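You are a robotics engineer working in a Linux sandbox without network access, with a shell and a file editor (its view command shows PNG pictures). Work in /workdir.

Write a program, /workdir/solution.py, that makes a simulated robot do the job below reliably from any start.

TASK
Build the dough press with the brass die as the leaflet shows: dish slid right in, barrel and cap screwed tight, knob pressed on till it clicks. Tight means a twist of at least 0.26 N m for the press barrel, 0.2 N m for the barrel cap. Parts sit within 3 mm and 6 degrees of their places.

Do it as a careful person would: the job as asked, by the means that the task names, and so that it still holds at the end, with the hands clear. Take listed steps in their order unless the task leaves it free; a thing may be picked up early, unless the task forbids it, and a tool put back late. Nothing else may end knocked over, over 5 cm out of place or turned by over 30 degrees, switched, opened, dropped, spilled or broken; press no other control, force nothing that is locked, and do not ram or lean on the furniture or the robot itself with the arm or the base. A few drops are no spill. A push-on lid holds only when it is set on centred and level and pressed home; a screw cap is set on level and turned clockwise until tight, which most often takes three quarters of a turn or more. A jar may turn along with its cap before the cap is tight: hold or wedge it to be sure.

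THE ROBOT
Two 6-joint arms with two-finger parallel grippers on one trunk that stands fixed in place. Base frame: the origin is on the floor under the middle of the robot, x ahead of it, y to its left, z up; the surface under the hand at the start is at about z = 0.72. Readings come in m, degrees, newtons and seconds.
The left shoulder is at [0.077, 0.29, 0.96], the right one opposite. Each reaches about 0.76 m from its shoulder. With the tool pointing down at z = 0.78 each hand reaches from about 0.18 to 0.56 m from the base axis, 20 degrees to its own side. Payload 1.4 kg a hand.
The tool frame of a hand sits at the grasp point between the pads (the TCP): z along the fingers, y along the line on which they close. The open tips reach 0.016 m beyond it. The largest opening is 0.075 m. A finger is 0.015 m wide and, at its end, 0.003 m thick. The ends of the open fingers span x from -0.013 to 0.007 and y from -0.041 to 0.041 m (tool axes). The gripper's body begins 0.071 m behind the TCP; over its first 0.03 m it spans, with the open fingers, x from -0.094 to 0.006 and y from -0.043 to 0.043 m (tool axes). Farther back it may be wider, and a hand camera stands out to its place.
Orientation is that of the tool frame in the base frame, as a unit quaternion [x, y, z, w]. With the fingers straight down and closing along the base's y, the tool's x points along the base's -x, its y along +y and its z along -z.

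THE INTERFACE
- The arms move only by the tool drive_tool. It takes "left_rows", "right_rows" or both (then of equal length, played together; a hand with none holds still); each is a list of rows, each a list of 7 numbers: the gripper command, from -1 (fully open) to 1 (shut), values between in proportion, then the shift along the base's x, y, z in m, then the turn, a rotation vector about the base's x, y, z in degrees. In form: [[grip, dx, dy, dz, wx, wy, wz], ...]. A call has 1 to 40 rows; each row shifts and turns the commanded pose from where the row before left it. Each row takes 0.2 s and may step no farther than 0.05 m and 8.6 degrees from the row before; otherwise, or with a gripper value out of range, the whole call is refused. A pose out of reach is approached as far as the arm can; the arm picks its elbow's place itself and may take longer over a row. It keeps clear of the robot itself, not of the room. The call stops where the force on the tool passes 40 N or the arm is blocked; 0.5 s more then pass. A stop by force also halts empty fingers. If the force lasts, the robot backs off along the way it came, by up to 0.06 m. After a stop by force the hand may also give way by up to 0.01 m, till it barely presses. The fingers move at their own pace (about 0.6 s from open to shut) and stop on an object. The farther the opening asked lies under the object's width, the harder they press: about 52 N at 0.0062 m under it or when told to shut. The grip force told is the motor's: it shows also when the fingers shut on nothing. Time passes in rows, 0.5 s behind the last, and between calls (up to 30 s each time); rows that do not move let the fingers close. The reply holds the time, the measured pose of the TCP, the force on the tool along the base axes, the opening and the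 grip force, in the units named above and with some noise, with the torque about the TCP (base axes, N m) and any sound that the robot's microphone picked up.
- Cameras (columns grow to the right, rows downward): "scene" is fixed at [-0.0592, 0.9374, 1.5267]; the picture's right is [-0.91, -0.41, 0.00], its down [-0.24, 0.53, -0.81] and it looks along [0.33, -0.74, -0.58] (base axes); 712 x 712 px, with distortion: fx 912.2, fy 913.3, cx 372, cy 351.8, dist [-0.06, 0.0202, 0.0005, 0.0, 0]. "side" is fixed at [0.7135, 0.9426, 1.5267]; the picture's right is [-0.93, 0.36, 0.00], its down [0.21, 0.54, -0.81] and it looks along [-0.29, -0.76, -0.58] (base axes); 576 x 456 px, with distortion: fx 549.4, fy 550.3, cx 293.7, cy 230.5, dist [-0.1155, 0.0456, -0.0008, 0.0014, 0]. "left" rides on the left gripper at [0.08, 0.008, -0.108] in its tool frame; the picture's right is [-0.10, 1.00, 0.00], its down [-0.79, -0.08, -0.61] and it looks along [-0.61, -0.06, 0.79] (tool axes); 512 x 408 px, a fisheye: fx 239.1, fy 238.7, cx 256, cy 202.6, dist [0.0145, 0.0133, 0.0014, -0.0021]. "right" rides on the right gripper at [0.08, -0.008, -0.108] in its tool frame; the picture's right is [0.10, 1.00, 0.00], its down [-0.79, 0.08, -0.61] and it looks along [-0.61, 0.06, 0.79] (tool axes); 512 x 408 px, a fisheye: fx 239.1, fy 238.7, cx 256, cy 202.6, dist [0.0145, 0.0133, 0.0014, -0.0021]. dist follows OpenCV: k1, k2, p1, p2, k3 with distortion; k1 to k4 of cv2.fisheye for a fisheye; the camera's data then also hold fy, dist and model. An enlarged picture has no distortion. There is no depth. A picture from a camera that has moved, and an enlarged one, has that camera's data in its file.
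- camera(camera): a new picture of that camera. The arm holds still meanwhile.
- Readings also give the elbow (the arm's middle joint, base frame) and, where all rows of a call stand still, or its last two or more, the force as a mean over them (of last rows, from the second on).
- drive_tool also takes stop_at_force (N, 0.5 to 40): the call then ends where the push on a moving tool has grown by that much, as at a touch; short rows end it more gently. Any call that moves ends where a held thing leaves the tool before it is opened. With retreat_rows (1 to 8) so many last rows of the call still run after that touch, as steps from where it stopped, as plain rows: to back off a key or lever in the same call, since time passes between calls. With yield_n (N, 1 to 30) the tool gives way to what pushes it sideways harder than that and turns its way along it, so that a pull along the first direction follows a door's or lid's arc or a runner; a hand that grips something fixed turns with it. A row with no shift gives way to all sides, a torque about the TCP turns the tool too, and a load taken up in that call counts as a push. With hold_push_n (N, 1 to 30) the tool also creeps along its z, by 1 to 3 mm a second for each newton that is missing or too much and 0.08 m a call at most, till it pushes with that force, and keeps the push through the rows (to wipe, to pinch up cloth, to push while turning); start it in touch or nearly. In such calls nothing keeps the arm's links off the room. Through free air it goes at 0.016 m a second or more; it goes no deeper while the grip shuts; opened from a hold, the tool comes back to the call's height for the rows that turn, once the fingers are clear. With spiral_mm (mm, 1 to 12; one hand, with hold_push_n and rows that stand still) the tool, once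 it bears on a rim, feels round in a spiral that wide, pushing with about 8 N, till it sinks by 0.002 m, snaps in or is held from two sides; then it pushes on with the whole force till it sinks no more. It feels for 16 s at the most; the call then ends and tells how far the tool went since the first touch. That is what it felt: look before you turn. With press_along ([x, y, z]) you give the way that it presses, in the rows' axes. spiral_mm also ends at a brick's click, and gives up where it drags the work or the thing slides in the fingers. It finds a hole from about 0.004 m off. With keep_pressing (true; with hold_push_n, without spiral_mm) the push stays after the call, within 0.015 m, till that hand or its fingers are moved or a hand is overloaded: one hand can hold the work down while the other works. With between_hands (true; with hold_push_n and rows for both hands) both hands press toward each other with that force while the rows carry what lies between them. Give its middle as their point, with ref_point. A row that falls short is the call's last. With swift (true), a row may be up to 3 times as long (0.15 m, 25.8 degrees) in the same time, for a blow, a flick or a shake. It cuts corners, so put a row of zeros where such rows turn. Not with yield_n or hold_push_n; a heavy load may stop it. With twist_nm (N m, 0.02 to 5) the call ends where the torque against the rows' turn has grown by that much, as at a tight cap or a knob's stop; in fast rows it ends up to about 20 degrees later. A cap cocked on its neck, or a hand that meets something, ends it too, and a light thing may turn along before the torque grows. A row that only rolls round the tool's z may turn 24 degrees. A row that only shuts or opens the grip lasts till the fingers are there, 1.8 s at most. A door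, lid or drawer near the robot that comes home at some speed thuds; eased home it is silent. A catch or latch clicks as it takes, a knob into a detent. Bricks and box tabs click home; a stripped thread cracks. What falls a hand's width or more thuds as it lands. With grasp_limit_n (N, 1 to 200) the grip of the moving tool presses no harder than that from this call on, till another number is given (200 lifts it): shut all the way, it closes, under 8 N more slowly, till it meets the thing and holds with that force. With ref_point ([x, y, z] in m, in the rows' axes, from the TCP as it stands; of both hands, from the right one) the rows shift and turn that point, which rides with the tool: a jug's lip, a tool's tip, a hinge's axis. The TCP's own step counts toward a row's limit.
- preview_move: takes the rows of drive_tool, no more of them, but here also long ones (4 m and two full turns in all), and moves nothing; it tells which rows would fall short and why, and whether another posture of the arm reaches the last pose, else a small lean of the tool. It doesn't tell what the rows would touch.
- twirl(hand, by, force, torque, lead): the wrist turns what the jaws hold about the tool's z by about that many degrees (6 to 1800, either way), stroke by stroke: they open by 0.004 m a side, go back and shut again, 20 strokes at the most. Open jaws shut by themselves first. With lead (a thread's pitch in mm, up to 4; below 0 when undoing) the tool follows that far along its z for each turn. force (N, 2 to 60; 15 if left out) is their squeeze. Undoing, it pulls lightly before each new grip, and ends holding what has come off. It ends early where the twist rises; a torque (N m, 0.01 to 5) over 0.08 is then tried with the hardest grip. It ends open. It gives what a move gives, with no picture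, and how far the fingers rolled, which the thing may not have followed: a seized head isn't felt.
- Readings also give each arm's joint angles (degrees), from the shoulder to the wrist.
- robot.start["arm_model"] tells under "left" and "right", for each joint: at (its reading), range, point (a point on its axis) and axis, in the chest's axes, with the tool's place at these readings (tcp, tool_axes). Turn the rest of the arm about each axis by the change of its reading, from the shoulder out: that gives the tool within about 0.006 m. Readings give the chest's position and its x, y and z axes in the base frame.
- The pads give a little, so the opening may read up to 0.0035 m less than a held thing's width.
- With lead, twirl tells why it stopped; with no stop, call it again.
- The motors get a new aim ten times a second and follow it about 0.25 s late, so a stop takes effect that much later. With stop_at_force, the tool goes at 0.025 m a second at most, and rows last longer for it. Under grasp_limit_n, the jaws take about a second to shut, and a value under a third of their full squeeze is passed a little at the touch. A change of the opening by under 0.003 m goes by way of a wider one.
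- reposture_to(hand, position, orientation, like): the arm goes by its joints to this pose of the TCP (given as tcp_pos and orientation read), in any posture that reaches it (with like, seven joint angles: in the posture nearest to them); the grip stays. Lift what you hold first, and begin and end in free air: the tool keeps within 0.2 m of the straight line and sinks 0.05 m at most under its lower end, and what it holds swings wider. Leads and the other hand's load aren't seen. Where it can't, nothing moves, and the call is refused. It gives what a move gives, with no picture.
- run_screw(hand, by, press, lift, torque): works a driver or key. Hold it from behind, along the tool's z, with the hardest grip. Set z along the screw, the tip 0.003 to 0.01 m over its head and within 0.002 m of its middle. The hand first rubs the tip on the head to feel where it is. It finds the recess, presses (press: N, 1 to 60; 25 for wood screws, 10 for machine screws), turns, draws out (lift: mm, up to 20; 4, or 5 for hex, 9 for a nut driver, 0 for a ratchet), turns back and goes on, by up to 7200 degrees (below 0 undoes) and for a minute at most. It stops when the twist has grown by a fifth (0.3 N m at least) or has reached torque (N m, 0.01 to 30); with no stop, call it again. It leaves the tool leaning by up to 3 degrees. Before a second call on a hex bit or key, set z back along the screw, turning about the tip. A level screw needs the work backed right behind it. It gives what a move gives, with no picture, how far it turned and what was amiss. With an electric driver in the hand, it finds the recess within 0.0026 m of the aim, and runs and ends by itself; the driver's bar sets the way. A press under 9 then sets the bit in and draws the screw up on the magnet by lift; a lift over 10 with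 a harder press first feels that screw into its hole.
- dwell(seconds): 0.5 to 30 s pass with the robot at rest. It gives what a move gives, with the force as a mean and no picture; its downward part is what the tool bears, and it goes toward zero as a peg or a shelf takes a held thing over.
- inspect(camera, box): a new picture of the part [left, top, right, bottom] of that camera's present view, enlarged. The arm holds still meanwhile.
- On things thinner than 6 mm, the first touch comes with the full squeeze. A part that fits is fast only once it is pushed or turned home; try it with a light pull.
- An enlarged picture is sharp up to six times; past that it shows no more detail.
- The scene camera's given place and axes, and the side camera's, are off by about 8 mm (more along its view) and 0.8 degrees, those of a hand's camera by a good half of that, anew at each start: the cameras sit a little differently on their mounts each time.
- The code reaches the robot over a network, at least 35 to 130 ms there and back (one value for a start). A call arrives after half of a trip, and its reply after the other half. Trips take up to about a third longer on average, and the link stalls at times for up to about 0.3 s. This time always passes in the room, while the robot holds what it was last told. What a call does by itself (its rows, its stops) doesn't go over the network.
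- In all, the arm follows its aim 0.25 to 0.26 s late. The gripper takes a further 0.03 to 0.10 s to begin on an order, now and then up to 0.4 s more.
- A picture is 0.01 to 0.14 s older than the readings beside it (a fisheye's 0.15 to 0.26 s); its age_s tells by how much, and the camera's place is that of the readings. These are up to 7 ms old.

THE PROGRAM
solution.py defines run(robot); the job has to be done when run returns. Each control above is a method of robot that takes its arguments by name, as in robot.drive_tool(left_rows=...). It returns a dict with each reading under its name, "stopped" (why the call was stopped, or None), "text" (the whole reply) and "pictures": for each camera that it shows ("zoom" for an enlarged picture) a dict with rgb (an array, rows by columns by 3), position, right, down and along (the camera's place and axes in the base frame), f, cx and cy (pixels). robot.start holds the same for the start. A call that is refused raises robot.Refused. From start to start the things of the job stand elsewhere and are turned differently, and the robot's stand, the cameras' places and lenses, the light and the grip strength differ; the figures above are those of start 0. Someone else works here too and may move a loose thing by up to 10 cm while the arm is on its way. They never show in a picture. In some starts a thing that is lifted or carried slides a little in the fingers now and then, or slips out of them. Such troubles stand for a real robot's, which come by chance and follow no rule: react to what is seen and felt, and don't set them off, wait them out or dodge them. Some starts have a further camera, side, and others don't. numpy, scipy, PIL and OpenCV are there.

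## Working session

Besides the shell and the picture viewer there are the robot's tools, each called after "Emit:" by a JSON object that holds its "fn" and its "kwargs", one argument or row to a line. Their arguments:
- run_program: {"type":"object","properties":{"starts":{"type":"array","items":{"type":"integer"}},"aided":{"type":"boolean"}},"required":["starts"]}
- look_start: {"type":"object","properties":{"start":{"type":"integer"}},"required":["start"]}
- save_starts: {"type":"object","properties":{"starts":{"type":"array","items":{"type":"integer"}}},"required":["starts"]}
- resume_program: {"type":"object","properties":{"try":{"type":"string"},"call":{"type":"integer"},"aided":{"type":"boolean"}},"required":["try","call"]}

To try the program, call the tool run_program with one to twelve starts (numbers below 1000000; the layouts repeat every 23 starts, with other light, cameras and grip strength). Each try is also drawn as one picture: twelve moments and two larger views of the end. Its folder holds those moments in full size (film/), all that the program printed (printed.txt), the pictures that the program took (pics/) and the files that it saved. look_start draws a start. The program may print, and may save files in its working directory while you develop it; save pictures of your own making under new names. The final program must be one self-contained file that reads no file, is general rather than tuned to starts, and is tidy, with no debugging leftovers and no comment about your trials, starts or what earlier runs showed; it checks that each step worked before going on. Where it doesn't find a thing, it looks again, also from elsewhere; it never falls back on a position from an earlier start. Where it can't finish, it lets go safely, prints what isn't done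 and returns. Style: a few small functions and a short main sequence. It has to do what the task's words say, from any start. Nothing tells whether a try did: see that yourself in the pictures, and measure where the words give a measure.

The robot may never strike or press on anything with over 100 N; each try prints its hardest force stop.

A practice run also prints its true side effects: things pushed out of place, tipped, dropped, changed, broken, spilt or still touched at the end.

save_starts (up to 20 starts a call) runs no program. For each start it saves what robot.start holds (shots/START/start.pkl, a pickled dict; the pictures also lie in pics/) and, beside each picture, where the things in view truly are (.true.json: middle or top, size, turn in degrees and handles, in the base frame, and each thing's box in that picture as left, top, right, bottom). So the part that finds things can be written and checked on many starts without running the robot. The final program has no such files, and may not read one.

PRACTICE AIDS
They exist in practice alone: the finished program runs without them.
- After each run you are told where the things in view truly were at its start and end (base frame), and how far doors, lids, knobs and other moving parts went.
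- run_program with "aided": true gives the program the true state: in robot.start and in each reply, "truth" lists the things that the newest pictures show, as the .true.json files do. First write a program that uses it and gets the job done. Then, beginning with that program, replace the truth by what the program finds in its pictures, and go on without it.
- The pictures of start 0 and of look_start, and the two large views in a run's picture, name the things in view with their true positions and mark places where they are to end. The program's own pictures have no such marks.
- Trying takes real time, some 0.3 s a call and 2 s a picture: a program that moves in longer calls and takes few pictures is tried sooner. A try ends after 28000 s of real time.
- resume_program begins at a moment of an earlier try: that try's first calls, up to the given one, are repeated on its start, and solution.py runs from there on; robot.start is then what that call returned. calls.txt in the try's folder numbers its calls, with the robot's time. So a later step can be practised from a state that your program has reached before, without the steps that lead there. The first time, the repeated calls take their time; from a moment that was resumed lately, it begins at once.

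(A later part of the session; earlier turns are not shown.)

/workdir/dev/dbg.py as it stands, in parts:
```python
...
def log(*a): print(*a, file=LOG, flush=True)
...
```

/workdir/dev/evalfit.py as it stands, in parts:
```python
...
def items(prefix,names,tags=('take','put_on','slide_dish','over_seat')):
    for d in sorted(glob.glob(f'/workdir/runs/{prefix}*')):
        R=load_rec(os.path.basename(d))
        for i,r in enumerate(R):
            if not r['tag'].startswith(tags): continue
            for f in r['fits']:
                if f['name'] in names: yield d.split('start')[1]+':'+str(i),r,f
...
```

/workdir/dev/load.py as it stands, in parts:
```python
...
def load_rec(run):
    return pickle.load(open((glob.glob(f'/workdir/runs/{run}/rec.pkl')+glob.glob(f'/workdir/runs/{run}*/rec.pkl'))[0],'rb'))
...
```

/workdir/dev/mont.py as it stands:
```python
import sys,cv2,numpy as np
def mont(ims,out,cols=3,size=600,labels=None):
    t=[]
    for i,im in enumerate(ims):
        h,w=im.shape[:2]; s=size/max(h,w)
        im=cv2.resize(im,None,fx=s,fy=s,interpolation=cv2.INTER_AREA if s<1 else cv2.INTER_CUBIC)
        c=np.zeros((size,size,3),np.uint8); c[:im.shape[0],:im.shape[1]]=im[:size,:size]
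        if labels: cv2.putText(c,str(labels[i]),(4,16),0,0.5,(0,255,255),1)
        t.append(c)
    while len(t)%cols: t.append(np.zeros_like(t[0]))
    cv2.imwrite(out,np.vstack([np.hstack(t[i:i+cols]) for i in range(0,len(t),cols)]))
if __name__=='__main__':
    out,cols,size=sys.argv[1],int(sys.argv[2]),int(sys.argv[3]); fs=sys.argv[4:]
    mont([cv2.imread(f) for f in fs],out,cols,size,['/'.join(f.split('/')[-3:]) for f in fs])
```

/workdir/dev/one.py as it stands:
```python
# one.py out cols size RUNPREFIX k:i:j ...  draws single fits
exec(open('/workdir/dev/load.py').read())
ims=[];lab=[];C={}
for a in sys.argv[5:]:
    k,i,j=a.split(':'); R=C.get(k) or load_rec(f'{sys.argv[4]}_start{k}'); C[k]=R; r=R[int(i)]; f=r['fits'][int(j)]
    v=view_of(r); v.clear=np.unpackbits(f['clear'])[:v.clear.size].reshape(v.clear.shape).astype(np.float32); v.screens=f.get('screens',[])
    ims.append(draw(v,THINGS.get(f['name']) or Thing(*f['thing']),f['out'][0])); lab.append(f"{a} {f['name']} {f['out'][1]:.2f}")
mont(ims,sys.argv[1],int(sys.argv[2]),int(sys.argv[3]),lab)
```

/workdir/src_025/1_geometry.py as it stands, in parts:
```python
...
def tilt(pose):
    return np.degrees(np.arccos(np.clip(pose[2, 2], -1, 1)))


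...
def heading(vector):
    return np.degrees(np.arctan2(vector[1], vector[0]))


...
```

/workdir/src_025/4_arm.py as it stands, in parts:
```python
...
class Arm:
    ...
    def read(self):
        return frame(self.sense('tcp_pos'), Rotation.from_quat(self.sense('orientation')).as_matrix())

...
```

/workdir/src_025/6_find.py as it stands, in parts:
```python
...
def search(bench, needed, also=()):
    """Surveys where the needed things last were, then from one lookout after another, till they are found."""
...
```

View /tmp/a.png

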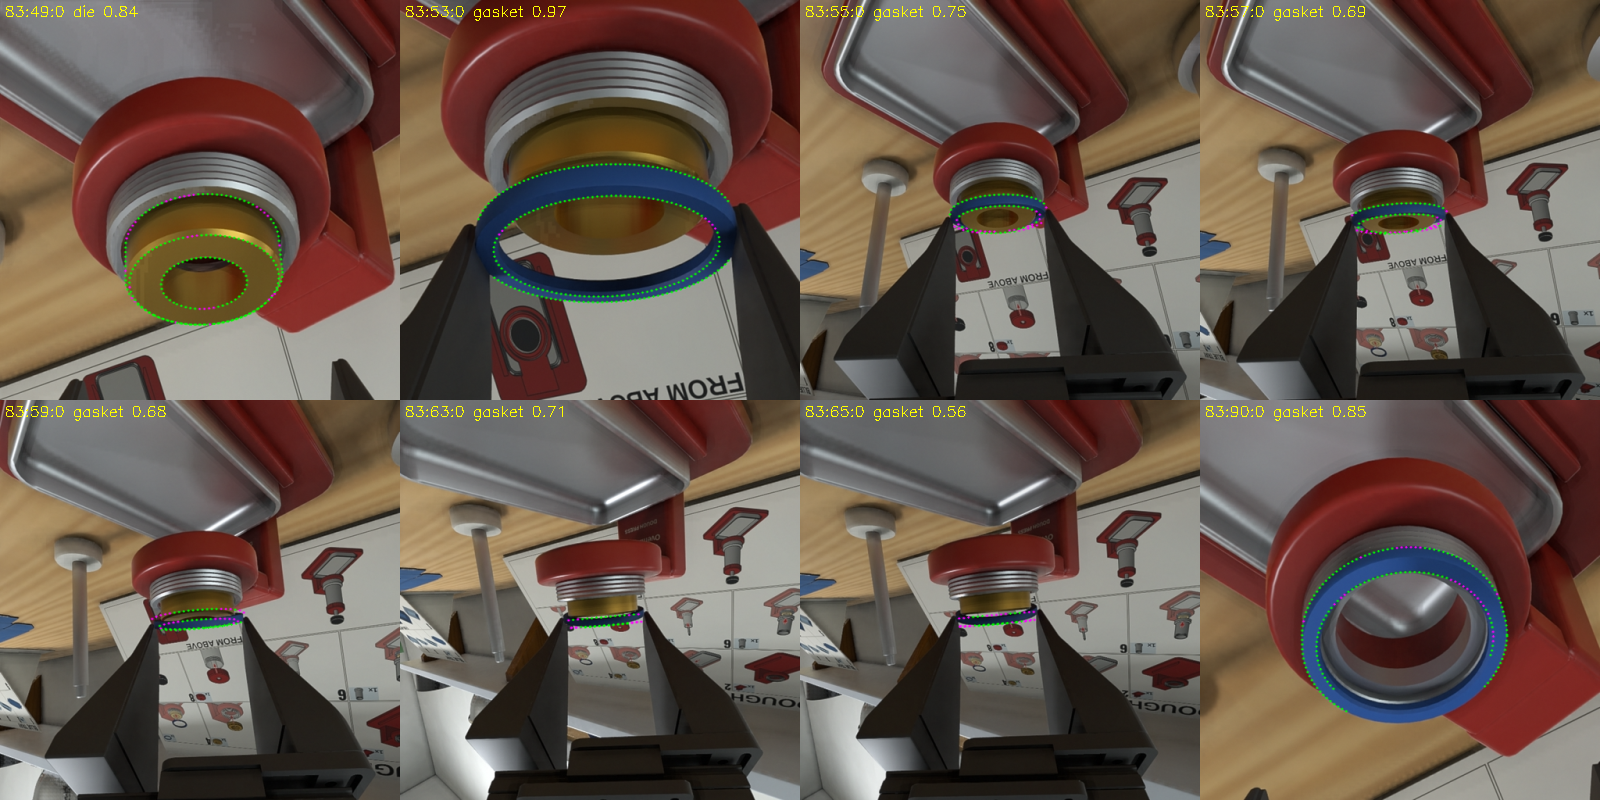

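```bash
cd /workdir && python3 dev/sq.py 025_start89 "plan_round die" 34 | cut -c1-330
```

```text
== plan_round die; cost die 3.3; -> ['left', 'lean 25 yaw -4', -37]
== take die <39 die .93 e[-6.8 2 -3.5]> <40 die .95 e[-7.2 1.1 -2.9]>
== put_on <41 die .95 e[-1 -0.2 -0.1]> <41 press .86 m[-0.6 -0.9 -0.8]> <42 die .94 e[-0.4 1.1 .8]> <42 press .90 m[0 .5 .3]>; L-0.8 |sta [416,-17,762] y-72 t0 |die [422,-18,809] y-145 t7
== over_seat die <43 die .91 e[1.7 1.2 2.4]> <43 press .89 m[1.1 1.3 -0.2]>; -> inf
TROUBLE the die does not lie in its place
== clear_hands
== over_seat die <44 die .85 e[0 -0.6 2.3]> <44 press .83 m[-0.5 .2 -0.6]>; -> inf
== plan_round die; cost die 3.8; -> ['right', 'lean 21 yaw 108', 0]
== take die <45 die .89 e[1.4 -2.6 3.5]> <46 die .90 e[1.3 -2.6 3.2]>
== put_on <47 die .96 e[0.2 -1.3 2.9]> <47 press .84 m[0.6 -1.2 1.2]> <48 die .97 e[-0.1 .3 .7]> <48 press .89 m[-0.4 -0.1 .3]>; L4.9 <49 die .96 e[0.2 0 .5]> <49 press .91 m[0.2 .1 -0.5]>; L5.7 <50 die .97 e[-0.9 .3 .1]> <50 press .89 m[-0.3 .6 .1]>; L5.3 <51 die .98 e[-1.2 .6 0]> <51 press .89 m[-0.9 .6 0]>; L5.3 <52 die .97 e
== over_seat die <58 die .88 e[0.2 .8 2.5]> <58 press .84 m[0.7 .1 -0.1]>; -> inf
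TROUBLE the die does not lie in its place
== clear_hands
== over_seat die <59 die .85 e[-1.3 2.2 2.6]> <59 press .81 m[-0.7 1.3 -0.3]>; -> inf
== plan_round die; cost die 3.8; -> ['right', 'lean 20 yaw 112', 0]
== take die <60 die .86 e[-1.1 .8 2.9]> <61 die .30 e[-1.4 .1 3.1]>
TROUBLE the die is not where it was
== clear_hands
== over_seat die <62 die .85 e[-0.9 1.2 2.9]> <62 press .83 m[-0.3 .3 .1]>; -> inf
== plan_round die; cost die 3.8; -> ['right', 'lean 20 yaw 112', 0]
== take die <63 die .40 e[-1.8 -1.3 5]>
TROUBLE the die is not where it was
== clear_hands
== over_seat die <64 die .84 e[-0.1 .6 2.6]> <64 press .83 m[0.4 -0.3 -0.2]>; -> inf
== plan_round die; cost die 3.8; -> ['right', 'lean 20 yaw 112', 0]
== take die <65 die .38 e[-1.8 -1.1 4.8]>
TROUBLE the die is not where it was
== clear_hands
== over_seat die <66 die .83 e[-1.3 1.1 3.2]> <66 press .82 m[-0.7 .2 .5]>; -> inf
== plan_round die; cost die 3.8; -> ['right', 'lean 20 yaw 112', 0]
== take die <67 die .37 e[-1.4 -0.8 4]>
TROUBLE the die is not where it was
== clear_hands
== over_seat die <68 die .83 e[-0.4 1.3 2.5]> <68 press .82 m[0.2 .5 -0.3]>; -> inf
```

```bash
cd /workdir && python3 dev/sq.py 025_start87 "plan_dish" 42 | cut -c1-260
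```

```text
== plan_dish; cost dish 3.3; -> ('right', array([3., -61., 28]), 'lean 20', (0.07, -0.06, 0.02))
== take dish <29 dish .92 e[-8.3 -3.1 .7]> <30 dish .84 e[-7.9 -4.4 -0.6]>
== slide_dish (0.07, -0.06, 0.02) <31 dish .76 e[-5 0 6.5]> <31 press .66 m[-2.8 .7 .6]>
SLID dish [2 0 4 -1 -2 0] <32 dish .89 e[-0.1 -0.7 3.6]> <32 press .85 m[0.3 0 1.5]>; L2.8; L12.4; L-1.0; L-2.5; L10.0; L-0.8; L-7.3; L-0.4 |sta [344,70,762] y-83 t0 |dis [330,69,741] y97 t0
== over_seat dish <33 dish .67 e[1.6 .9 9.4]> <33 press .89 m[3 -2.5 .6]>; -> inf
TROUBLE the dish does not lie in its place
== clear_hands
== over_seat dish <34 dish .81 e[-0.9 1.6 -0.8]> <34 press .84 m[0.1 2 -2.9]>; -> inf
== plan_dish; cost dish 2.1; -> ('left', array([-18., -61., 28]), 'lean 20', (-0.08, -0.01, 0.02))
== take dish <35 dish .89 e[-0.3 -1.3 .8]> <36 dish .83 e[-0.3 -1.2 1.4]>
== slide_dish (-0.08, -0.01, 0.02) <37 dish .85 e[0 -0.6 2.2]> <37 press .78 m[-0.4 -0.5 1.1]> <38 dish .90 e[0.9 0 .7]> <38 press .84 m[0.9 -0.4 -0.3]>; L2.6; L18.2; L20.7; L3.2; L-0.9
#212 l n3 p [273,28,766] F [-0.4,-0.5,2.0] T [0.03,-0.13,0.08] gap 2.1 53.3 STOP row 2 (left hand): the force on the tool passed its limit at 42 N (the readings are from after the sto
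TROUBLE the left hand has met something
== clear_hands
== set_down; cost table 103.0
TROUBLE no hand can get at the table
#224 l n3 p [239,159,751] F [-1.6,0.1,4.1] T [0.08,-0.17,0.02] gap 2.5 53.7 STOP row 2 (left hand): the force on the tool passed its limit at 43 N (the readings are from after the sto
TROUBLE the left hand has met something
== over_seat dish <39 dish .00 e[25.4 -81.7 1.8]> <39 dish .63 e[20.1 -68.7 -14.6]> <39 press .67 m[-0.4 1 -0.7]>; -> inf
== plan_dish; cost dish 8.9; -> ('left', array([-18., -61., 28]), 'lean 20', (-0.08, -0.01, 0.02))
== take dish <40 dish .69 e[21.7 -72.8 -15.1]> <41 dish .59 e[21.8 -74.1 -14.9]>
TROUBLE the dish is not between the fingers
== clear_hands
== over_seat dish <42 dish .00 e[23.3 -81.5 1.7]> <42 dish .61 e[22.5 -67.7 -16.1]> <42 dish .00 e[23.2 -81.4 1.7]>; -> inf
== survey ['dish'] <44 dish .85 e[-0.4 .3 2.4]> <44 dish .95 e[-0.7 .7 3.3]>
== plan_dish; cost dish 1.1; -> ('left', array([-18., -61., 28]), 'lean 20', (-0.08, -0.01, 0.02))
== take dish <45 dish .90 e[-0.3 .1 1.3]> <46 dish .90 e[-0.5 -0.5 .6]>
== slide_dish (-0.08, -0.01, 0.02) <47 dish .83 e[0.1 -0.2 2]> <47 press .80 m[-0.2 -0.5 .6]> <48 dish .84 e[-2 2 2.9]> <48 press .87 m[0.6 -0.5 -0.1]>; L7.3; L-3.4; L1.2; L8.0; L0.4; L-3.5; L0.3 |sta [345,70,762] y-83 t0 |dis [331,68,741] y98 t0
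== over_seat dish <49 dish .77 e[2.1 1.7 .5]> <49 press .81 m[0.7 1.4 .1]>; -> 0.4
CHECKPOINT dish call 330
== plan_round die; cost die 2.8; -> ['left', 'lean 20 yaw 10', -49]
== take die <50 die .93 e[-0.9 1.2 -0.1]> <51 die .95 e[-0.7 1.4 -0.4]>
== put_on <52 die .96 e[-0.8 -0.5 .6]> <52 press .86 m[-1.4 -0.4 -0.3]> <53 die .98 e[0.1 -0.1 .4]> <53 press .89 m[0.1 -0.1 -0.1]>; L-0.0 |sta [345,70,762] y-83 t0 |die [350,70,808] y-53 t0
== over_seat die <54 die .80 e[0 1 .9]> <54 press .84 m[0.5 .5 .2]>; -> 0.4
CHECKPOINT die call 362
== plan_round gasket; cost gasket 2.1; -> ['left', 'lean 20 yaw -7', -32]
== take gasket <55 gasket .89 e[1.3 .9 -0.4]> <56 gasket .94 e[1.2 1.2 -0.5]>
== put_on <57 gasket .92 e[-0.2 -1.1 0]> <57 press .82 m[-0.6 -0.4 -0.3]> <58 gasket .91 e[0.7 -0.7 .4]> <58 press .91 m[0 0 .2]>; L2.2 |sta [345,70,762] y-83 t0 |gas [350,70,810] y-128 t1
== over_seat gasket <59 gasket .77 e[1.5 .4 -0.1]> <59 press .91 m[1 .7 -0.2]>; -> 1.1
CHECKPOINT gasket call 386
== plan_round barrel; cost barrel 1.6; -> ['left', 'lean 20 yaw -13', -26]
== take barrel <60 barrel .87 e[0.1 1.6 .2]> <61 barrel .85 e[-0.4 .5 .5]>
```

```bash
cd /workdir && python3 dev/sq.py 025_start89 "plan_round die>put_on" 24 -v | cut -c1-170; python3 dev/sq.py 025_start89 "plan_round die>put_on>put_on" 1 | cut -c1-1200; python3 dev/one.py /tmp/a.png 4 400 025 89:42:0 89:43:0 89:44:0 89:49:0 89:57:0 89:58:0 89:61:0 89:63:0
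```

```text
== put_on
#137 l n13 p [419,-26,863] F [-1.3,1.5,-0.7] T [0.0,-0.03,-0.02] gap 39.1 20.9
pic 41 die 0.95 moved [0.2 -0.1 0.1 0.7 0 0] err [-1 -0.2 -0.1]
pic 41 press 0.86 moved [-0.6 -0.9 -0.8 0 -0.2 0.1]
#139 l n5 p [414,-30,846] F [0.1,0.6,-0.2] T [0.01,0.03,-0.05] gap 39.1 20.7
#140 l n3 p [413,-28,842] F [-0.6,0.8,-0.7] T [-0.03,0.0,0.01] gap 39.1 21.5
pic 42 die 0.94 moved [-0.1 0.2 0.2 0 0 0] err [-0.4 1.1 0.8]
pic 42 press 0.90 moved [0 0.5 0.3 -0.2 -0.2 0.2]
#142 l n3 p [413,-28,842] F [0.0,1.4,-0.7] T [0.02,-0.03,0.01] gap 39.1 21.8
#143 l n3 p [414,-27,841] F [0.1,0.3,-0.7] T [0.01,0.0,0.01] gap 39.1 21.5
#144 l n3 p [414,-27,841] F [-0.4,-0.3,-0.1] T [-0.02,0.02,-0.02] gap 39.1 21.2
#145 l n3 p [414,-27,839] F [-2.2,1.0,-0.7] T [0.01,0.0,0.02] gap 39.1 21.5
#146 l n3 p [414,-27,840] F [-0.3,0.8,-1.0] T [0.01,0.0,0.01] gap 39.1 20.9
#147 l n3 p [414,-28,840] F [-1.0,0.4,-2.1] T [0.0,-0.03,0.0] gap 39.1 21.4
#148 l n3 p [414,-28,840] F [0.2,0.9,-1.3] T [0.02,-0.02,0.0] gap 39.1 20.7
#149 l n3 p [415,-28,839] F [-0.2,-0.1,0.0] T [0.04,-0.02,0.02] gap 39.1 21.3 h5.0[1.1 -1.1 0] s [1 1 0]
#150 l n3 p [416,-28,837] F [1.0,-0.4,-0.3] T [0.03,-0.02,0.0] gap 39.1 21.2 h3.0[1.6 -1 0] s [0 1 -2]
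#151 l n3 p [416,-29,836] F [1.3,-1.1,2.7] T [0.03,0.08,0.02] gap 39.1 21.4 h2.7[1.8 -1.3 0] s [-1 2 -6]
#152 l n3 p [415,-28,835] F [-0.2,0.0,4.8] T [-0.07,0.01,0.0] gap 39.1 21.4 h1.6[1.3 -1.2 0] s [-2 3 -8]
#153 l n3 p [415,-28,835] F [0.5,0.5,5.1] T [-0.04,0.04,-0.03] gap 39.1 21.3 h1.1[1.3 -1.1 0] s [-2 4 -12]
#154 l n3 p [415,-28,833] F [-0.6,0.0,7.3] T [0.0,0.11,0.01] gap 39.1 22.0 h-0.2[1.1 -1.1 0] s [-3 4 -14]
#155 l n3 p [415,-28,833] F [-1.8,0.2,8.6] T [0.03,0.05,0.0] gap 39.1 21.4 h-0.6[1.1 -1.2 0] s [-3 5 -18]
#156 l n3 p [415,-28,833] F [-1.1,1.3,9.0] T [0.06,0.05,0.0] gap 39.1 21.6 h-0.8[1.5 -1.3 0] s [-4 6 -22]
#157 l n4 p [416,-28,833] F [-2.6,3.5,5.4] T [0.0,-0.07,0.02] gap 39.1 21.4 h-0.5[1.8 -1.2 0] s [-1 3 -14]; L-0.8 |sta [416,-17,762] y-72 t0 |die [422,-18,809] y-145 t7
== put_on <47 die .96 e[0.2 -1.3 2.9]> <47 press .84 m[0.6 -1.2 1.2]> <48 die .97 e[-0.1 .3 .7]> <48 press .89 m[-0.4 -0.1 .3]>; L4.9 <49 die .96 e[0.2 0 .5]> <49 press .91 m[0.2 .1 -0.5]>; L5.7 <50 die .97 e[-0.9 .3 .1]> <50 press .89 m[-0.3 .6 .1]>; L5.3 <51 die .98 e[-1.2 .6 0]> <51 press .89 m[-0.9 .6 0]>; L5.3 <52 die .97 e[-1.2 .4 .1]> <52 press .89 m[-0.5 .6 .1]>; L2.4 <53 die .96 e[0.2 -1.1 -0.3]> <53 press .91 m[0.9 -0.9 -0.4]>; L5.2 <54 die .98 e[-1.2 1 -0.3]> <54 press .89 m[-0.7 .7 -0.3]>; L5.9 <55 die .98 e[0.2 -0.2 .5]> <55 press .89 m[0.3 -0.4 .6]>; L2.3 <56 die .97 e[1 -1.6 .5]> <56 press .92 m[1.2 -1.5 -0.7]>; L2.7 <57 die .95 e[0.2 -0.1 .4]> <57 press .91 m[0.1 -0.5 .4]>; L2.0 |sta [416,-17,762] y-72 t0 |die [420,-14,811] y-145 t1
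```

View /tmp/a.png

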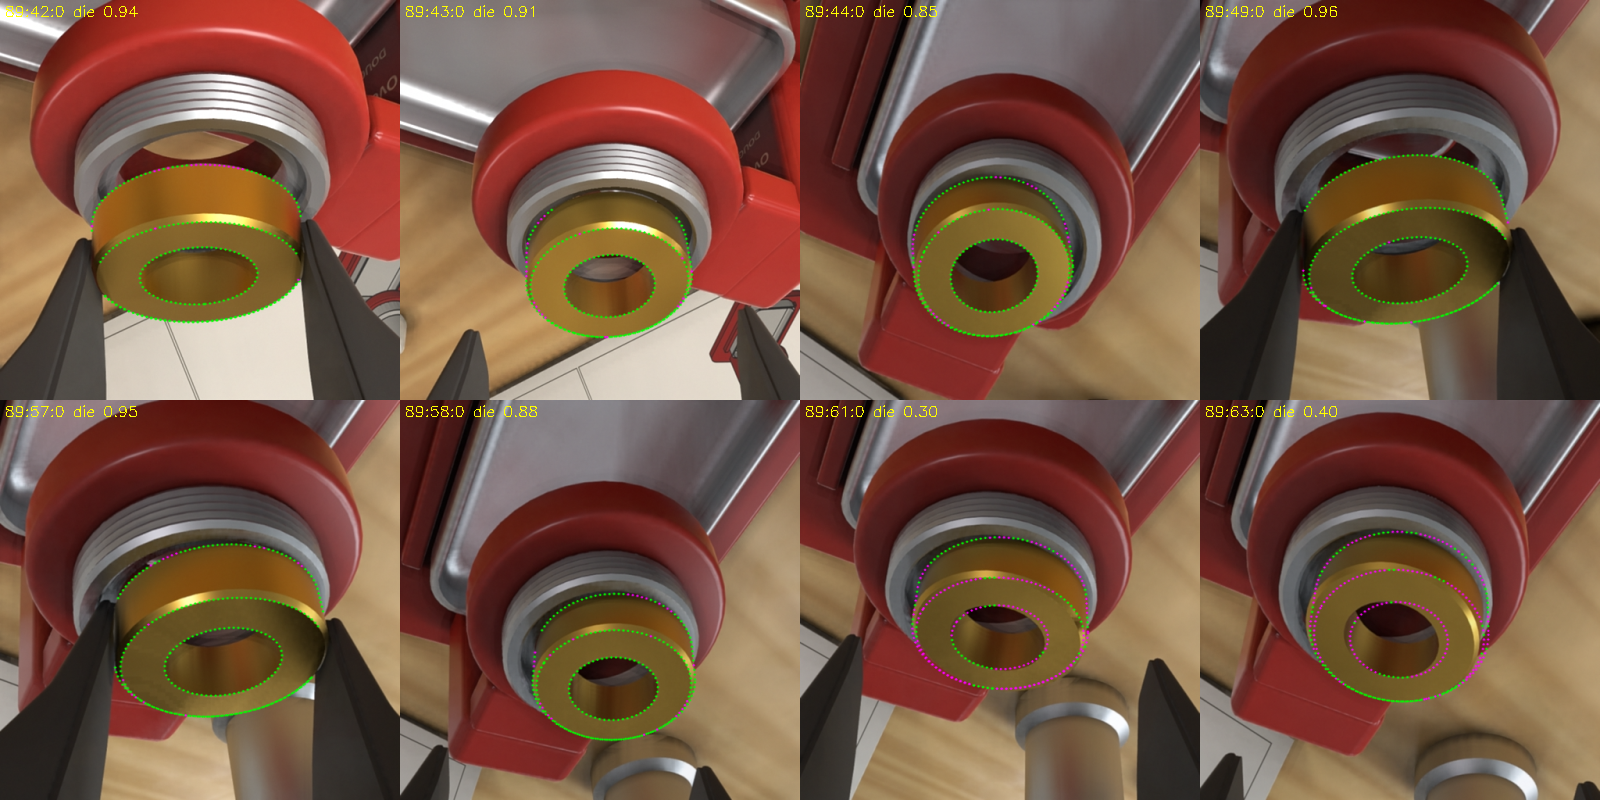

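```bash
cd /workdir && python3 dev/sq.py 025_start89 "plan_round die>put_on>put_on" 62 -v | cut -c1-150 | sed -n 14,62p
cat > dev/puton.py <<'E'
import sys,re,glob,collections
S=collections.defaultdict(list)
for pre in sys.argv[1:]:
  for f in sorted(glob.glob(f'/workdir/runs/{pre}_start*/log.txt')):
    t=open(f).read(); k=f.split('/')[-2]
    for m in re.finditer(r'== put_on\n(.*?)(?=\n== )(.*?)(?=CHECKPOINT|TROUBLE|== fasten|== set_down|$)',t,re.S):
        n=re.search(r'fit (\w+)',m[1]); 
        if not n: continue
        L=[float(x) for x in re.findall(r'LOWERED (\S+)',m[1])]; o=re.findall(r'-> (\S+)',m[2]); tr=re.search(r'TROUBLE (.*)',m[1]); tl=re.findall(r'TRUE (?!stand)\w+ .*? tilt (\S+)',m[1])
        S[n[1]].append((k,L,o[:1],tr and tr[1][:30],tl))
for n,v in S.items():
    bad=[x for x in v if len(x[1])!=1 or x[2]==['inf'] or x[3]]
    print(n,len(v),'odd',len(bad))
    for x in bad:
        if x[1] and '83' not in x[0]: print('    ',*x)
E
python3 dev/puton.py 021 022 023 025
```

```text
#183 r n3 p [421,-13,827] F [2.0,1.1,4.1] T [-0.12,0.02,-0.04] gap 40.2 21.8 h5.3[0.4 1.8 0] s [3 2 -11]
#184 r n3 p [422,-14,827] F [0.3,0.6,6.4] T [-0.27,-0.02,-0.07] gap 40.2 22.0 h5.1[1.5 0.4 0] s [2 2 -15]
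#185 r n3 p [422,-14,827] F [0.5,-0.1,6.9] T [-0.25,0.02,-0.04] gap 40.2 21.8 h4.9[1.4 0.6 0] s [1 1 -19]
#186 r n4 p [422,-14,827] F [0.5,0.7,2.5] T [-0.12,0.03,-0.01] gap 40.2 21.3 h5.5[1.5 0.5 0] s [1 1 -10]; L4.9
pic 49 die 0.96 moved [0 0 0.1 0 0 0.1] err [0.2 0 0.5]
pic 49 press 0.91 moved [0.2 0.1 -0.5 0.4 -0.4 0.1]
#188 r n3 p [422,-14,827] F [-0.6,0.2,0.2] T [-0.01,-0.03,0.01] gap 40.2 21.2
#189 r n3 p [420,-16,827] F [-1.5,-0.3,-0.2] T [0.0,-0.07,-0.01] gap 40.2 22.0
#190 r n3 p [419,-16,828] F [-1.2,-1.0,-0.8] T [-0.01,-0.06,-0.01] gap 40.2 21.7
#191 r n3 p [420,-15,828] F [-1.1,-0.9,-1.0] T [0.01,-0.02,-0.02] gap 40.2 21.7
#192 r n3 p [421,-14,830] F [-1.7,-1.5,-1.3] T [0.02,-0.02,0.01] gap 40.2 22.1
#193 r n3 p [421,-14,830] F [-2.3,-1.1,-1.6] T [0.02,0.01,0.0] gap 40.2 21.6
#194 r n3 p [422,-14,830] F [-1.6,-0.6,-1.3] T [0.01,0.02,-0.03] gap 40.2 21.8
#195 r n3 p [422,-14,828] F [0.3,-0.3,-1.2] T [0.0,0.0,0.02] gap 40.2 21.9 h6.7[0 0.2 0] s [4 4 -5]
#196 r n3 p [422,-14,827] F [-0.3,-0.4,1.9] T [-0.1,-0.01,-0.02] gap 40.2 22.1 h6.1[0.8 0.5 0] s [3 3 -8]
#197 r n3 p [423,-14,827] F [0.3,0.4,3.2] T [-0.11,0.04,0.0] gap 40.2 21.8 h5.9[1.2 0.6 0] s [2 3 -12]
#198 r n3 p [423,-14,827] F [1.0,0.4,5.3] T [-0.17,-0.03,0.01] gap 40.2 21.5 h5.7[1.1 0.9 0] s [2 2 -15]
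#199 r n4 p [423,-14,827] F [0.7,0.2,1.0] T [-0.07,0.05,-0.04] gap 40.2 21.6 h6.2[1.3 0.7 0] s [2 2 -7]; L5.7
pic 50 die 0.97 moved [0 0 -0.1 0.1 0 0] err [-0.9 0.3 0.1]
pic 50 press 0.89 moved [-0.3 0.6 0.1 0.4 -0.4 0.1]
#201 r n3 p [423,-14,828] F [1.5,1.8,0.3] T [-0.05,0.0,0.01] gap 40.2 21.4
#202 r n3 p [421,-14,828] F [2.5,0.5,0.6] T [-0.05,0.02,0.01] gap 40.2 22.2
#203 r n3 p [420,-15,828] F [0.9,0.0,-0.5] T [0.0,0.0,0.02] gap 40.2 21.7
#204 r n3 p [419,-16,828] F [-0.5,-0.1,-1.3] T [0.01,-0.05,0.01] gap 40.2 21.5
#205 r n3 p [417,-16,828] F [-0.2,-1.3,-1.4] T [-0.01,-0.02,0.02] gap 40.2 21.3
#206 r n3 p [420,-14,831] F [0.0,1.8,-1.0] T [-0.01,0.02,0.01] gap 40.2 21.6
#207 r n3 p [422,-14,831] F [0.2,-0.2,-0.6] T [-0.01,0.04,0.01] gap 40.2 21.9 h9.2[1.2 0.7 0] s [3 4 -3]
#208 r n3 p [421,-14,827] F [0.6,0.9,0.3] T [-0.05,0.03,-0.01] gap 40.2 21.1 h6.0[1 0.6 0] s [3 4 -4]
#209 r n3 p [421,-14,827] F [1.6,1.0,1.6] T [-0.07,-0.02,-0.01] gap 40.2 21.7 h5.9[1 0.9 0] s [2 3 -8]
#210 r n3 p [421,-14,827] F [1.3,0.4,5.5] T [-0.11,-0.01,-0.06] gap 40.2 21.8 h5.7[1.2 0.7 0] s [1 3 -12]
#211 r n3 p [421,-14,827] F [-0.2,-1.2,5.4] T [-0.14,-0.02,-0.03] gap 40.2 21.3 h5.3[0.7 0.8 0] s [1 2 -15]
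#212 r n4 p [421,-14,827] F [0.1,0.7,1.2] T [-0.07,0.03,-0.01] gap 40.2 21.5 h5.9[0.9 0.7 0] s [1 2 -7]; L5.3
pic 51 die 0.98 moved [-0.1 0 0.1 0 0 0] err [-1.2 0.6 0]
pic 51 press 0.89 moved [-0.9 0.6 0 0.4 -0.4 0.2]
#214 r n3 p [421,-13,828] F [0.3,-0.4,-1.2] T [0.06,-0.04,0.0] gap 40.2 21.3
#215 r n3 p [420,-14,828] F [-1.1,-1.5,0.0] T [0.06,-0.03,0.03] gap 40.2 21.5
#216 r n3 p [419,-15,829] F [-1.4,0.0,-0.6] T [-0.01,0.01,0.0] gap 40.2 21.8
#217 r n3 p [421,-13,830] F [-1.1,-0.9,-1.5] T [0.06,0.0,0.01] gap 40.2 21.7
#218 r n3 p [421,-13,831] F [-1.4,-0.2,-0.5] T [0.06,-0.02,0.01] gap 40.2 21.6
#219 r n3 p [421,-13,828] F [-1.0,-1.2,-0.9] T [-0.02,0.01,0.02] gap 40.2 22.1 h7.0[-0.2 -0.1 0] s [3 5 -5]
#220 r n3 p [422,-12,827] F [0.3,-0.7,-0.2] T [-0.01,0.03,-0.03] gap 40.2 22.0 h6.0[1.2 1 0] s [2 4 -8]
#221 r n3 p [422,-12,827] F [0.6,0.2,3.7] T [-0.1,0.0,-0.02] gap 40.2 21.5 h5.7[1.3 1.1 0] s [1 3 -11]
#222 r n3 p [422,-12,827] F [1.6,1.1,6.4] T [-0.2,0.02,0.0] gap 40.2 21.9 h5.5[1.4 1 0] s [0 2 -15]
#223 r n3 p [422,-12,827] F [0.4,-0.1,7.4] T [-0.21,0.0,-0.05] gap 40.2 21.8 h5.3[1.3 1.2 0] s [0 2 -19]
#224 r n4 p [422,-12,827] F [0.4,0.3,2.5] T [-0.04,-0.03,0.01] gap 40.2 21.8 h6.1[1.2 1.3 0] s [0 2 -10]; L5.3
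pic 52 die 0.97 moved [0 0 0 0 0 0] err [-1.2 0.4 0.1]
pic 52 press 0.89 moved [-0.5 0.6 0.1 0.4 -0.4 -0.1]
#226 r n3 p [422,-12,827] F [1.7,0.6,1.4] T [-0.05,0.0,-0.01] gap 40.2 21.6
#227 r n3 p [421,-12,827] F [1.8,0.6,0.2] T [0.0,0.03,0.02] gap 40.2 21.7
die 39 odd 2
     025_start89 [-0.8] ['inf'] None ['7']
     025_start89 [4.9, 5.7, 5.3, 5.3, 2.4, 5.2, 5.9, 2.3, 2.7, 2.0] ['inf'] None ['1']
gasket 40 odd 2
barrel 34 odd 1
     022_start32 [6.0, 6.5, -0.4] ['6.9'] None ['0']
plunger 37 odd 9
     022_start26 [87.9, 87.9, 0.3] ['0.0'] None ['0']
     025_start85 [88.3, 0.3] ['0.1'] None ['0']
cap 29 odd 2
     023_start50 [29.7, -0.6] ['6.9'] None ['0']
     025_start85 [3.1, -0.2] ['6.7'] None ['0']
knob 30 odd 2
     023_start51 [8.0, 0.3] ['0.6'] None ['0']
     025_start90 [9.7, 0.4] ['0.6'] None ['1']
```

```bash
cd /workdir && python3 dev/sq.py 025_start89 "plan_round die>plan_round die" 22 -v | cut -c1-150; cat > /tmp/t.py <<'E'
exec(open('/workdir/dev/load.py').read())
R=load_rec('025_start89')
for i in (43,44,45,46,47,48,49,58,59,60):
    f=R[i]['fits'][0]; P=f['out'][0]; cam=R[i]['pose']
    print(i,'tilt %.1f dir %.0f'%(tilt(P),heading(P[:3,2])),'guess tilt %.1f'%tilt(f['guess']),'z %.1f'%((P[2,3]-.72)*1e3),'cam right', cam[:3,0].round(2), 'true',R[i]['truth']['die']['tilt'])
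E
python3 /tmp/t.py;  python3 dev/one.py /tmp/a.png 4 400 025 89:45:0 89:46:0 89:47:0 89:48:0
```

```text
== plan_round die; cost die 3.8; -> ['right', 'lean 21 yaw 108', 0]
== take die
#165 r n4 p [413,-17,877] F [-0.6,1.0,1.4] T [-0.02,0.03,-0.05] gap 62.0 0.0
pic 45 die 0.89 moved [0.9 -1.8 0.6 0 -0.2 -0.7] err [1.4 -2.6 3.5]
#167 r n7 p [421,-19,840] F [-0.5,0.0,0.5] T [-0.02,-0.03,-0.05] gap 62.0 0.0
pic 46 die 0.90 moved [-0.1 0 -0.3 -0.1 0.1 0] err [1.3 -2.6 3.2]
#169 r n4 p [422,-17,827] F [0.4,0.3,0.2] T [-0.03,-0.03,-0.02] gap 62.0 0.0
#170 r n3 p [422,-17,826] F [-0.1,0.8,0.9] T [-0.03,0.0,0.03] gap 62.0 0.0
#171 r n3 {grasp_limit_n: 25} p [422,-16,824] F [0.0,0.3,1.0] T [0.0,-0.02,0.0] gap 40.2 21.9
#172 r n6 p [418,-19,845] F [-1.1,-0.9,-2.2] T [0.06,-0.04,0.01] gap 40.2 21.6
== put_on
#173 r n4 p [420,-15,848] F [-1.2,-0.2,-1.5] T [-0.04,0.02,-0.03] gap 40.2 21.7
pic 47 die 0.96 moved [0.6 -1.1 2.8 -1.4 -0.5 0] err [0.2 -1.3 2.9]
pic 47 press 0.84 moved [0.6 -1.2 1.2 0.5 -0.2 -0.3]
#175 r n4 p [425,-12,839] F [0.6,-0.6,-0.3] T [-0.02,-0.02,0.0] gap 40.2 22.2
#176 r n3 p [421,-15,831] F [0.1,1.1,-0.2] T [0.0,0.03,0.01] gap 40.2 22.1
pic 48 die 0.97 moved [-0.1 -0.1 0.1 -0.1 0 0.1] err [-0.1 0.3 0.7]
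pic 48 press 0.89 moved [-0.4 -0.1 0.3 0.4 -0.5 0]
#178 r n3 p [421,-14,831] F [-0.9,-0.1,-0.8] T [-0.02,-0.01,-0.03] gap 40.2 21.5
#179 r n3 p [422,-15,830] F [0.0,0.6,-0.3] T [-0.02,0.05,-0.02] gap 40.2 21.2
#180 r n3 p [421,-15,829] F [1.4,0.4,-0.5] T [0.01,0.01,-0.05] gap 40.2 21.9
#181 r n3 p [421,-15,828] F [-0.2,0.2,0.0] T [0.0,0.02,-0.04] gap 40.2 21.5
43 tilt 7.7 dir 128 guess tilt 0.0 z 84.4 cam right [0.71 0.7  0.03] true 8
44 tilt 7.5 dir 129 guess tilt 0.0 z 84.1 cam right [-0.7   0.72 -0.03] true 8
45 tilt 7.6 dir 129 guess tilt 7.5 z 84.7 cam right [-0.7   0.71 -0.04] true 8
46 tilt 7.6 dir 128 guess tilt 7.6 z 84.4 cam right [-0.69  0.72 -0.03] true 8
47 tilt 1.9 dir 106 guess tilt 0.4 z 110.1 cam right [-0.69  0.72  0.09] true 2
48 tilt 0.6 dir -162 guess tilt 0.6 z 93.1 cam right [-0.69  0.72  0.12] true 0
49 tilt 1.2 dir -143 guess tilt 1.2 z 89.3 cam right [-0.69  0.72  0.12] true 1
58 tilt 6.6 dir -50 guess tilt 0.0 z 84.7 cam right [-0.68  0.72  0.08] true 7
59 tilt 6.7 dir -51 guess tilt 0.0 z 84.6 cam right [-0.7   0.72 -0.04] true 7
60 tilt 6.9 dir -51 guess tilt 0.0 z 84.7 cam right [-0.71  0.71 -0.03] true 7
```

View /tmp/a.png

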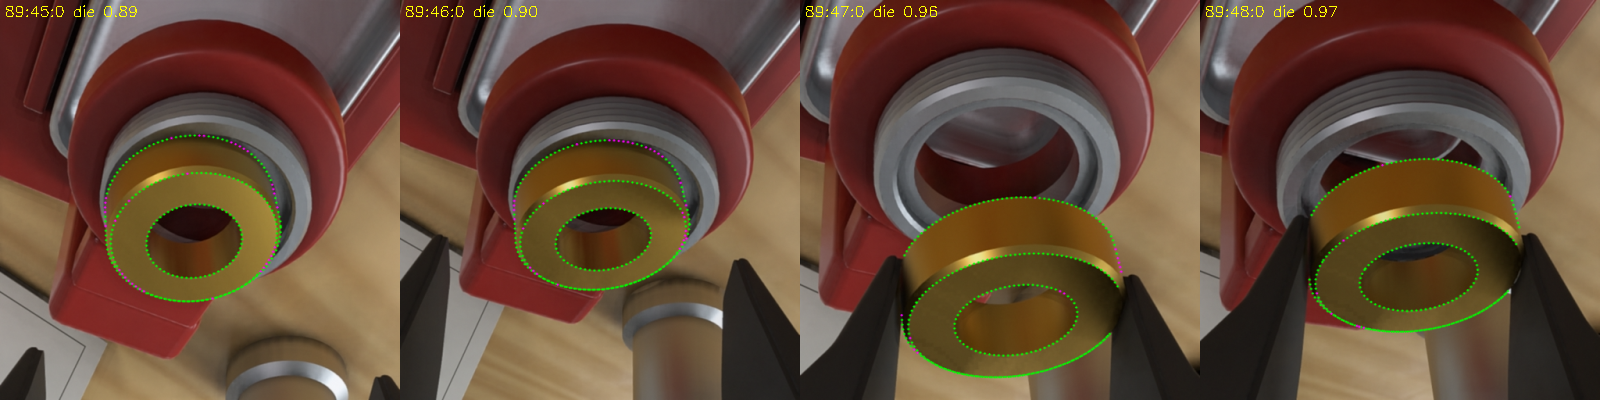

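```bash
cd /workdir && python3 dev/sq.py 025_start87 "plan_dish>plan_dish>pic 38 press" 64 -v | cut -c1-170 | sed 's/ T \[[^]]*\]//; s/ gap / g/'; python3 dev/one.py /tmp/a.png 4 400 025 87:33:0 87:34:0 87:38:0 87:39:1
```

```text
pic 38 press 0.84 moved [0.9 -0.4 -0.3 0 -0.1 -0.6]
#165 l n3 p [247,69,772] F [0.5,-0.5,-2.4] g2.1 54.2
#166 l n3 p [250,65,775] F [0.6,-1.2,-1.9] g2.1 53.6
#167 l n3 p [250,65,775] F [-0.1,-0.3,-1.3] g2.1 54.2
#168 l n3 p [251,64,772] F [-0.2,0.4,-1.0] g2.1 54.0 h13.0[0.9 -0.8 0] s [5 -3 3]
#169 l n3 p [251,64,769] F [0.8,0.1,-1.5] g2.1 54.1 h11.0[1.1 -1.2 0] s [4 -3 1]
#170 l n3 p [250,65,765] F [0.5,-0.4,-1.4] g2.1 54.5 h7.0[0.6 -0.1 0] s [4 -3 1]
#171 l n3 p [251,64,763] F [-0.7,-0.3,2.3] g2.1 54.3 h5.1[1.6 -0.9 0] s [3 -2 -1]
#172 l n3 p [251,64,763] F [-1.0,-0.2,5.2] g2.1 54.3 h4.8[1.4 -1.2 0] s [2 -2 -4]
#173 l n3 p [251,64,762] F [-2.5,1.3,9.9] g2.1 54.2 h3.8[1.4 -1.9 0] s [1 0 -7]
#174 l n3 p [251,64,761] F [-3.7,3.6,13.8] g2.1 53.7 h3.4[1.5 -2.2 0] s [0 1 -10]
#175 l n3 p [251,63,760] F [-5.1,4.7,19.4] g2.1 53.9 h3.2[1.8 -2.8 0] s [-1 3 -14]
#176 l n3 p [251,63,760] F [-6.1,8.2,26.2] g2.2 54.2 h2.6[1.7 -3.4 0] s [0 4 -17]
#177 l n4 p [254,59,761] F [-3.6,3.9,12.9] g2.3 53.7 h3.9[4.5 -7.5 0] s [1 3 -10]; L2.6
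#178 l n3 p [255,59,761] F [-2.8,3.3,16.0] g2.3 53.9 h17.3[0.9 0.1 1.1] s [-1 6 -11]
#179 l n3 p [255,60,761] F [-3.7,2.9,14.4] g2.3 53.3 h17.6[1.4 0.2 1.4] s [-2 10 -11]
#180 l n3 p [256,60,761] F [-2.2,0.9,11.3] g2.3 54.7 h18.1[1.6 0.2 2.1] s [-4 14 -12]
#181 l n3 p [256,60,761] F [-2.0,1.2,10.9] g2.3 53.9 h18.2[1.7 0.2 2.4] s [-5 17 -13]
#182 l n4 p [255,58,761] F [-3.7,4.9,13.2] g2.3 53.7 h20.3[0.2 0 1.5] s [-2 10 -12]; L18.2
#183 l n3 p [255,58,761] F [-3.1,3.8,14.2] g2.3 53.5 h19.7[1.1 0.1 1.6] s [-3 13 -13]
#184 l n3 p [256,59,761] F [-3.1,2.1,15.9] g2.3 54.2 h19.5[2 0.2 2] s [-5 17 -14]
#185 l n3 p [256,59,761] F [-1.7,0.0,13.6] g2.3 54.5 h19.7[2.2 0.3 2.6] s [-7 20 -15]
#186 l n3 p [256,59,761] F [-2.0,0.0,12.0] g2.3 53.8 h20.0[2.3 0.3 3] s [-9 24 -17]
#187 l n3 p [256,60,760] F [-2.9,0.5,12.8] g2.3 53.5 h20.4[2.3 0.3 3.3] s [-11 27 -18]
#188 l n3 p [256,60,760] F [-1.8,-1.9,10.9] g2.3 54.0 h20.7[1.9 0.2 3.6] s [-11 31 -19]
#189 l n5 p [255,58,760] F [-3.0,4.3,12.0] g2.3 53.6 h22.2[0.4 0.1 2] s [-5 17 -15]; L20.7
#190 l n4 p [259,52,761] F [-2.3,3.6,9.5] g2.3 54.0
#191 l n4 p [259,48,763] F [-2.6,4.5,13.0] g2.2 54.1
#192 l n3 p [263,41,763] F [-2.5,3.2,14.4] g2.2 54.4
#193 l n3 p [263,41,764] F [-2.0,2.8,15.0] g1.8 54.0
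#194 l n5 p [264,39,765] F [-2.8,3.8,10.2] g1.8 53.9
#195 l n3 p [267,35,765] F [-1.6,2.9,12.4] g1.8 54.2 h3.6[2.9 -4 0] s [-5 11 -17]
#196 l n3 p [267,35,764] F [-2.1,3.1,16.4] g1.8 54.3 h3.4[3.3 -4 0] s [-7 14 -21]
#197 l n3 p [267,35,764] F [-3.8,3.7,20.0] g1.8 54.7 h3.6[3.1 -4.5 0] s [-8 15 -24]
#198 l n3 p [267,35,764] F [-4.6,5.3,22.5] g1.8 53.9 h3.2[3.3 -4.9 0] s [-8 15 -28]
#199 l n4 p [268,34,764] F [-3.4,4.6,15.4] g1.8 54.0 h3.7[3.6 -5.5 0] s [-5 11 -20]; L3.2
#200 l n3 p [272,31,764] F [-2.6,3.0,15.9] g1.8 53.9 h0.6[0.4 -3.9 0.7] s [-5 15 -20]
#201 l n3 p [273,32,764] F [-3.0,1.7,15.1] g1.8 54.3 h-0.6[0.4 -3.6 0.5] s [-3 17 -21]
#202 l n3 p [274,32,764] F [-4.8,1.0,15.1] g1.8 53.3 h-0.8[0.5 -4.1 -0.2] s [0 19 -21]
#203 l n3 p [274,32,764] F [-5.4,1.4,15.3] g1.8 54.0 h-0.9[0.5 -4.1 -0.9] s [3 22 -21]
#204 l n3 p [275,32,764] F [-6.3,1.2,14.6] g2.1 54.7 h-0.9[0.5 -4.2 -1.5] s [7 22 -20]
#205 l n4 p [274,31,764] F [-2.5,2.2,14.8] g2.1 54.1 h0.1[0.5 -4.7 -1] s [1 16 -20]; L-0.9
#206 l n3 p [274,31,764] F [-3.7,2.5,18.3] g2.1 54.1 h1.5[0.1 0 0] s [1 17 -24]
#207 l n3 p [274,31,764] F [-3.8,4.7,21.9] g2.1 54.1 h1.0[0.1 -0.2 0] s [1 17 -27]
#208 l n3 p [273,31,763] F [-4.9,6.3,24.8] g2.1 54.3 h0.7[0 -0.5 0] s [1 17 -31]
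#209 l n3 p [273,31,762] F [-5.6,6.7,29.6] g2.1 53.4 h-0.3[-0.2 -0.3 0] s [1 17 -34]
#210 l n3 p [273,32,760] F [-6.2,7.1,29.7] g2.1 53.6 h-2.7[-0.9 1 0] s [2 16 -36]
#211 l n3 p [273,31,760] F [-7.9,7.4,33.6] g2.1 54.3 h-3.4[-0.8 1.2 0] s [2 16 -39]
#212 l n3 p [273,28,766] F [-0.4,-0.5,2.0] g2.1 53.3 STOP row 2 (left hand): the force on the tool passed its limit at 42 N (the readings are from 
TROUBLE the left hand has met something
== clear_hands
#213 l n20 p [235,162,772] F [-0.1,-0.2,-2.0] g2.1 53.7 stops so far: 1,the hardest at 42 N
== set_down; cost table 103.0
TROUBLE no hand can get at the table
#214 l n3 p [236,162,769] F [-0.7,0.5,-1.5] g2.1 54.5 stops so far: 1,the hardest at 42 N h20.4[0.4 -0.2 0] s [2 -4 8]
#215 l n3 p [235,162,765] F [-0.1,-0.3,-1.1] g2.1 54.2 stops so far: 1,the hardest at 42 N h16.4[-0.6 0.4 0] s [3 -4 8]
#216 l n3 p [236,162,761] F [-1.0,-0.6,-0.1] g2.1 54.2 stops so far: 1,the hardest at 42 N h12.9[0.8 0.1 0] s [2 -5 8]
#217 l n3 p [238,160,760] F [0.1,0.7,3.5] g2.1 53.5 stops so far: 1,the hardest at 42 N h12.5[3.2 -2.6 0] s [0 -2 5]
#218 l n3 p [240,158,759] F [-0.8,0.4,5.4] g2.1 53.7 stops so far: 1,the hardest at 42 N h12.1[5.1 -5.4 0] s [-4 2 2]
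#219 l n3 p [239,158,756] F [-1.3,1.9,8.3] g2.1 53.9 stops so far: 1,the hardest at 42 N h9.2[4.7 -4.7 0] s [-4 2 1]
#220 l n3 p [239,159,752] F [-2.6,1.2,9.7] g2.5 54.0 stops so far: 1,the hardest at 42 N h5.3[4 -4.4 0] s [-4 2 1]
#221 l n3 p [239,159,751] F [-3.3,2.9,16.8] g2.5 54.0 stops so far: 1,the hardest at 42 N h3.7[4.1 -4.1 0] s [-4 3 -1]
#222 l n3 p [239,159,750] F [-5.9,4.9,27.6] g2.5 53.9 stops so far: 1,the hardest at 42 N h3.4[4.2 -4.1 0] s [-5 3 -5]
#223 l n3 p [237,160,748] F [-6.9,5.3,32.9] g2.5 53.6 stops so far: 1,the hardest at 42 N h0.4[2.5 -2.7 0] s [-3 2 -7]
```

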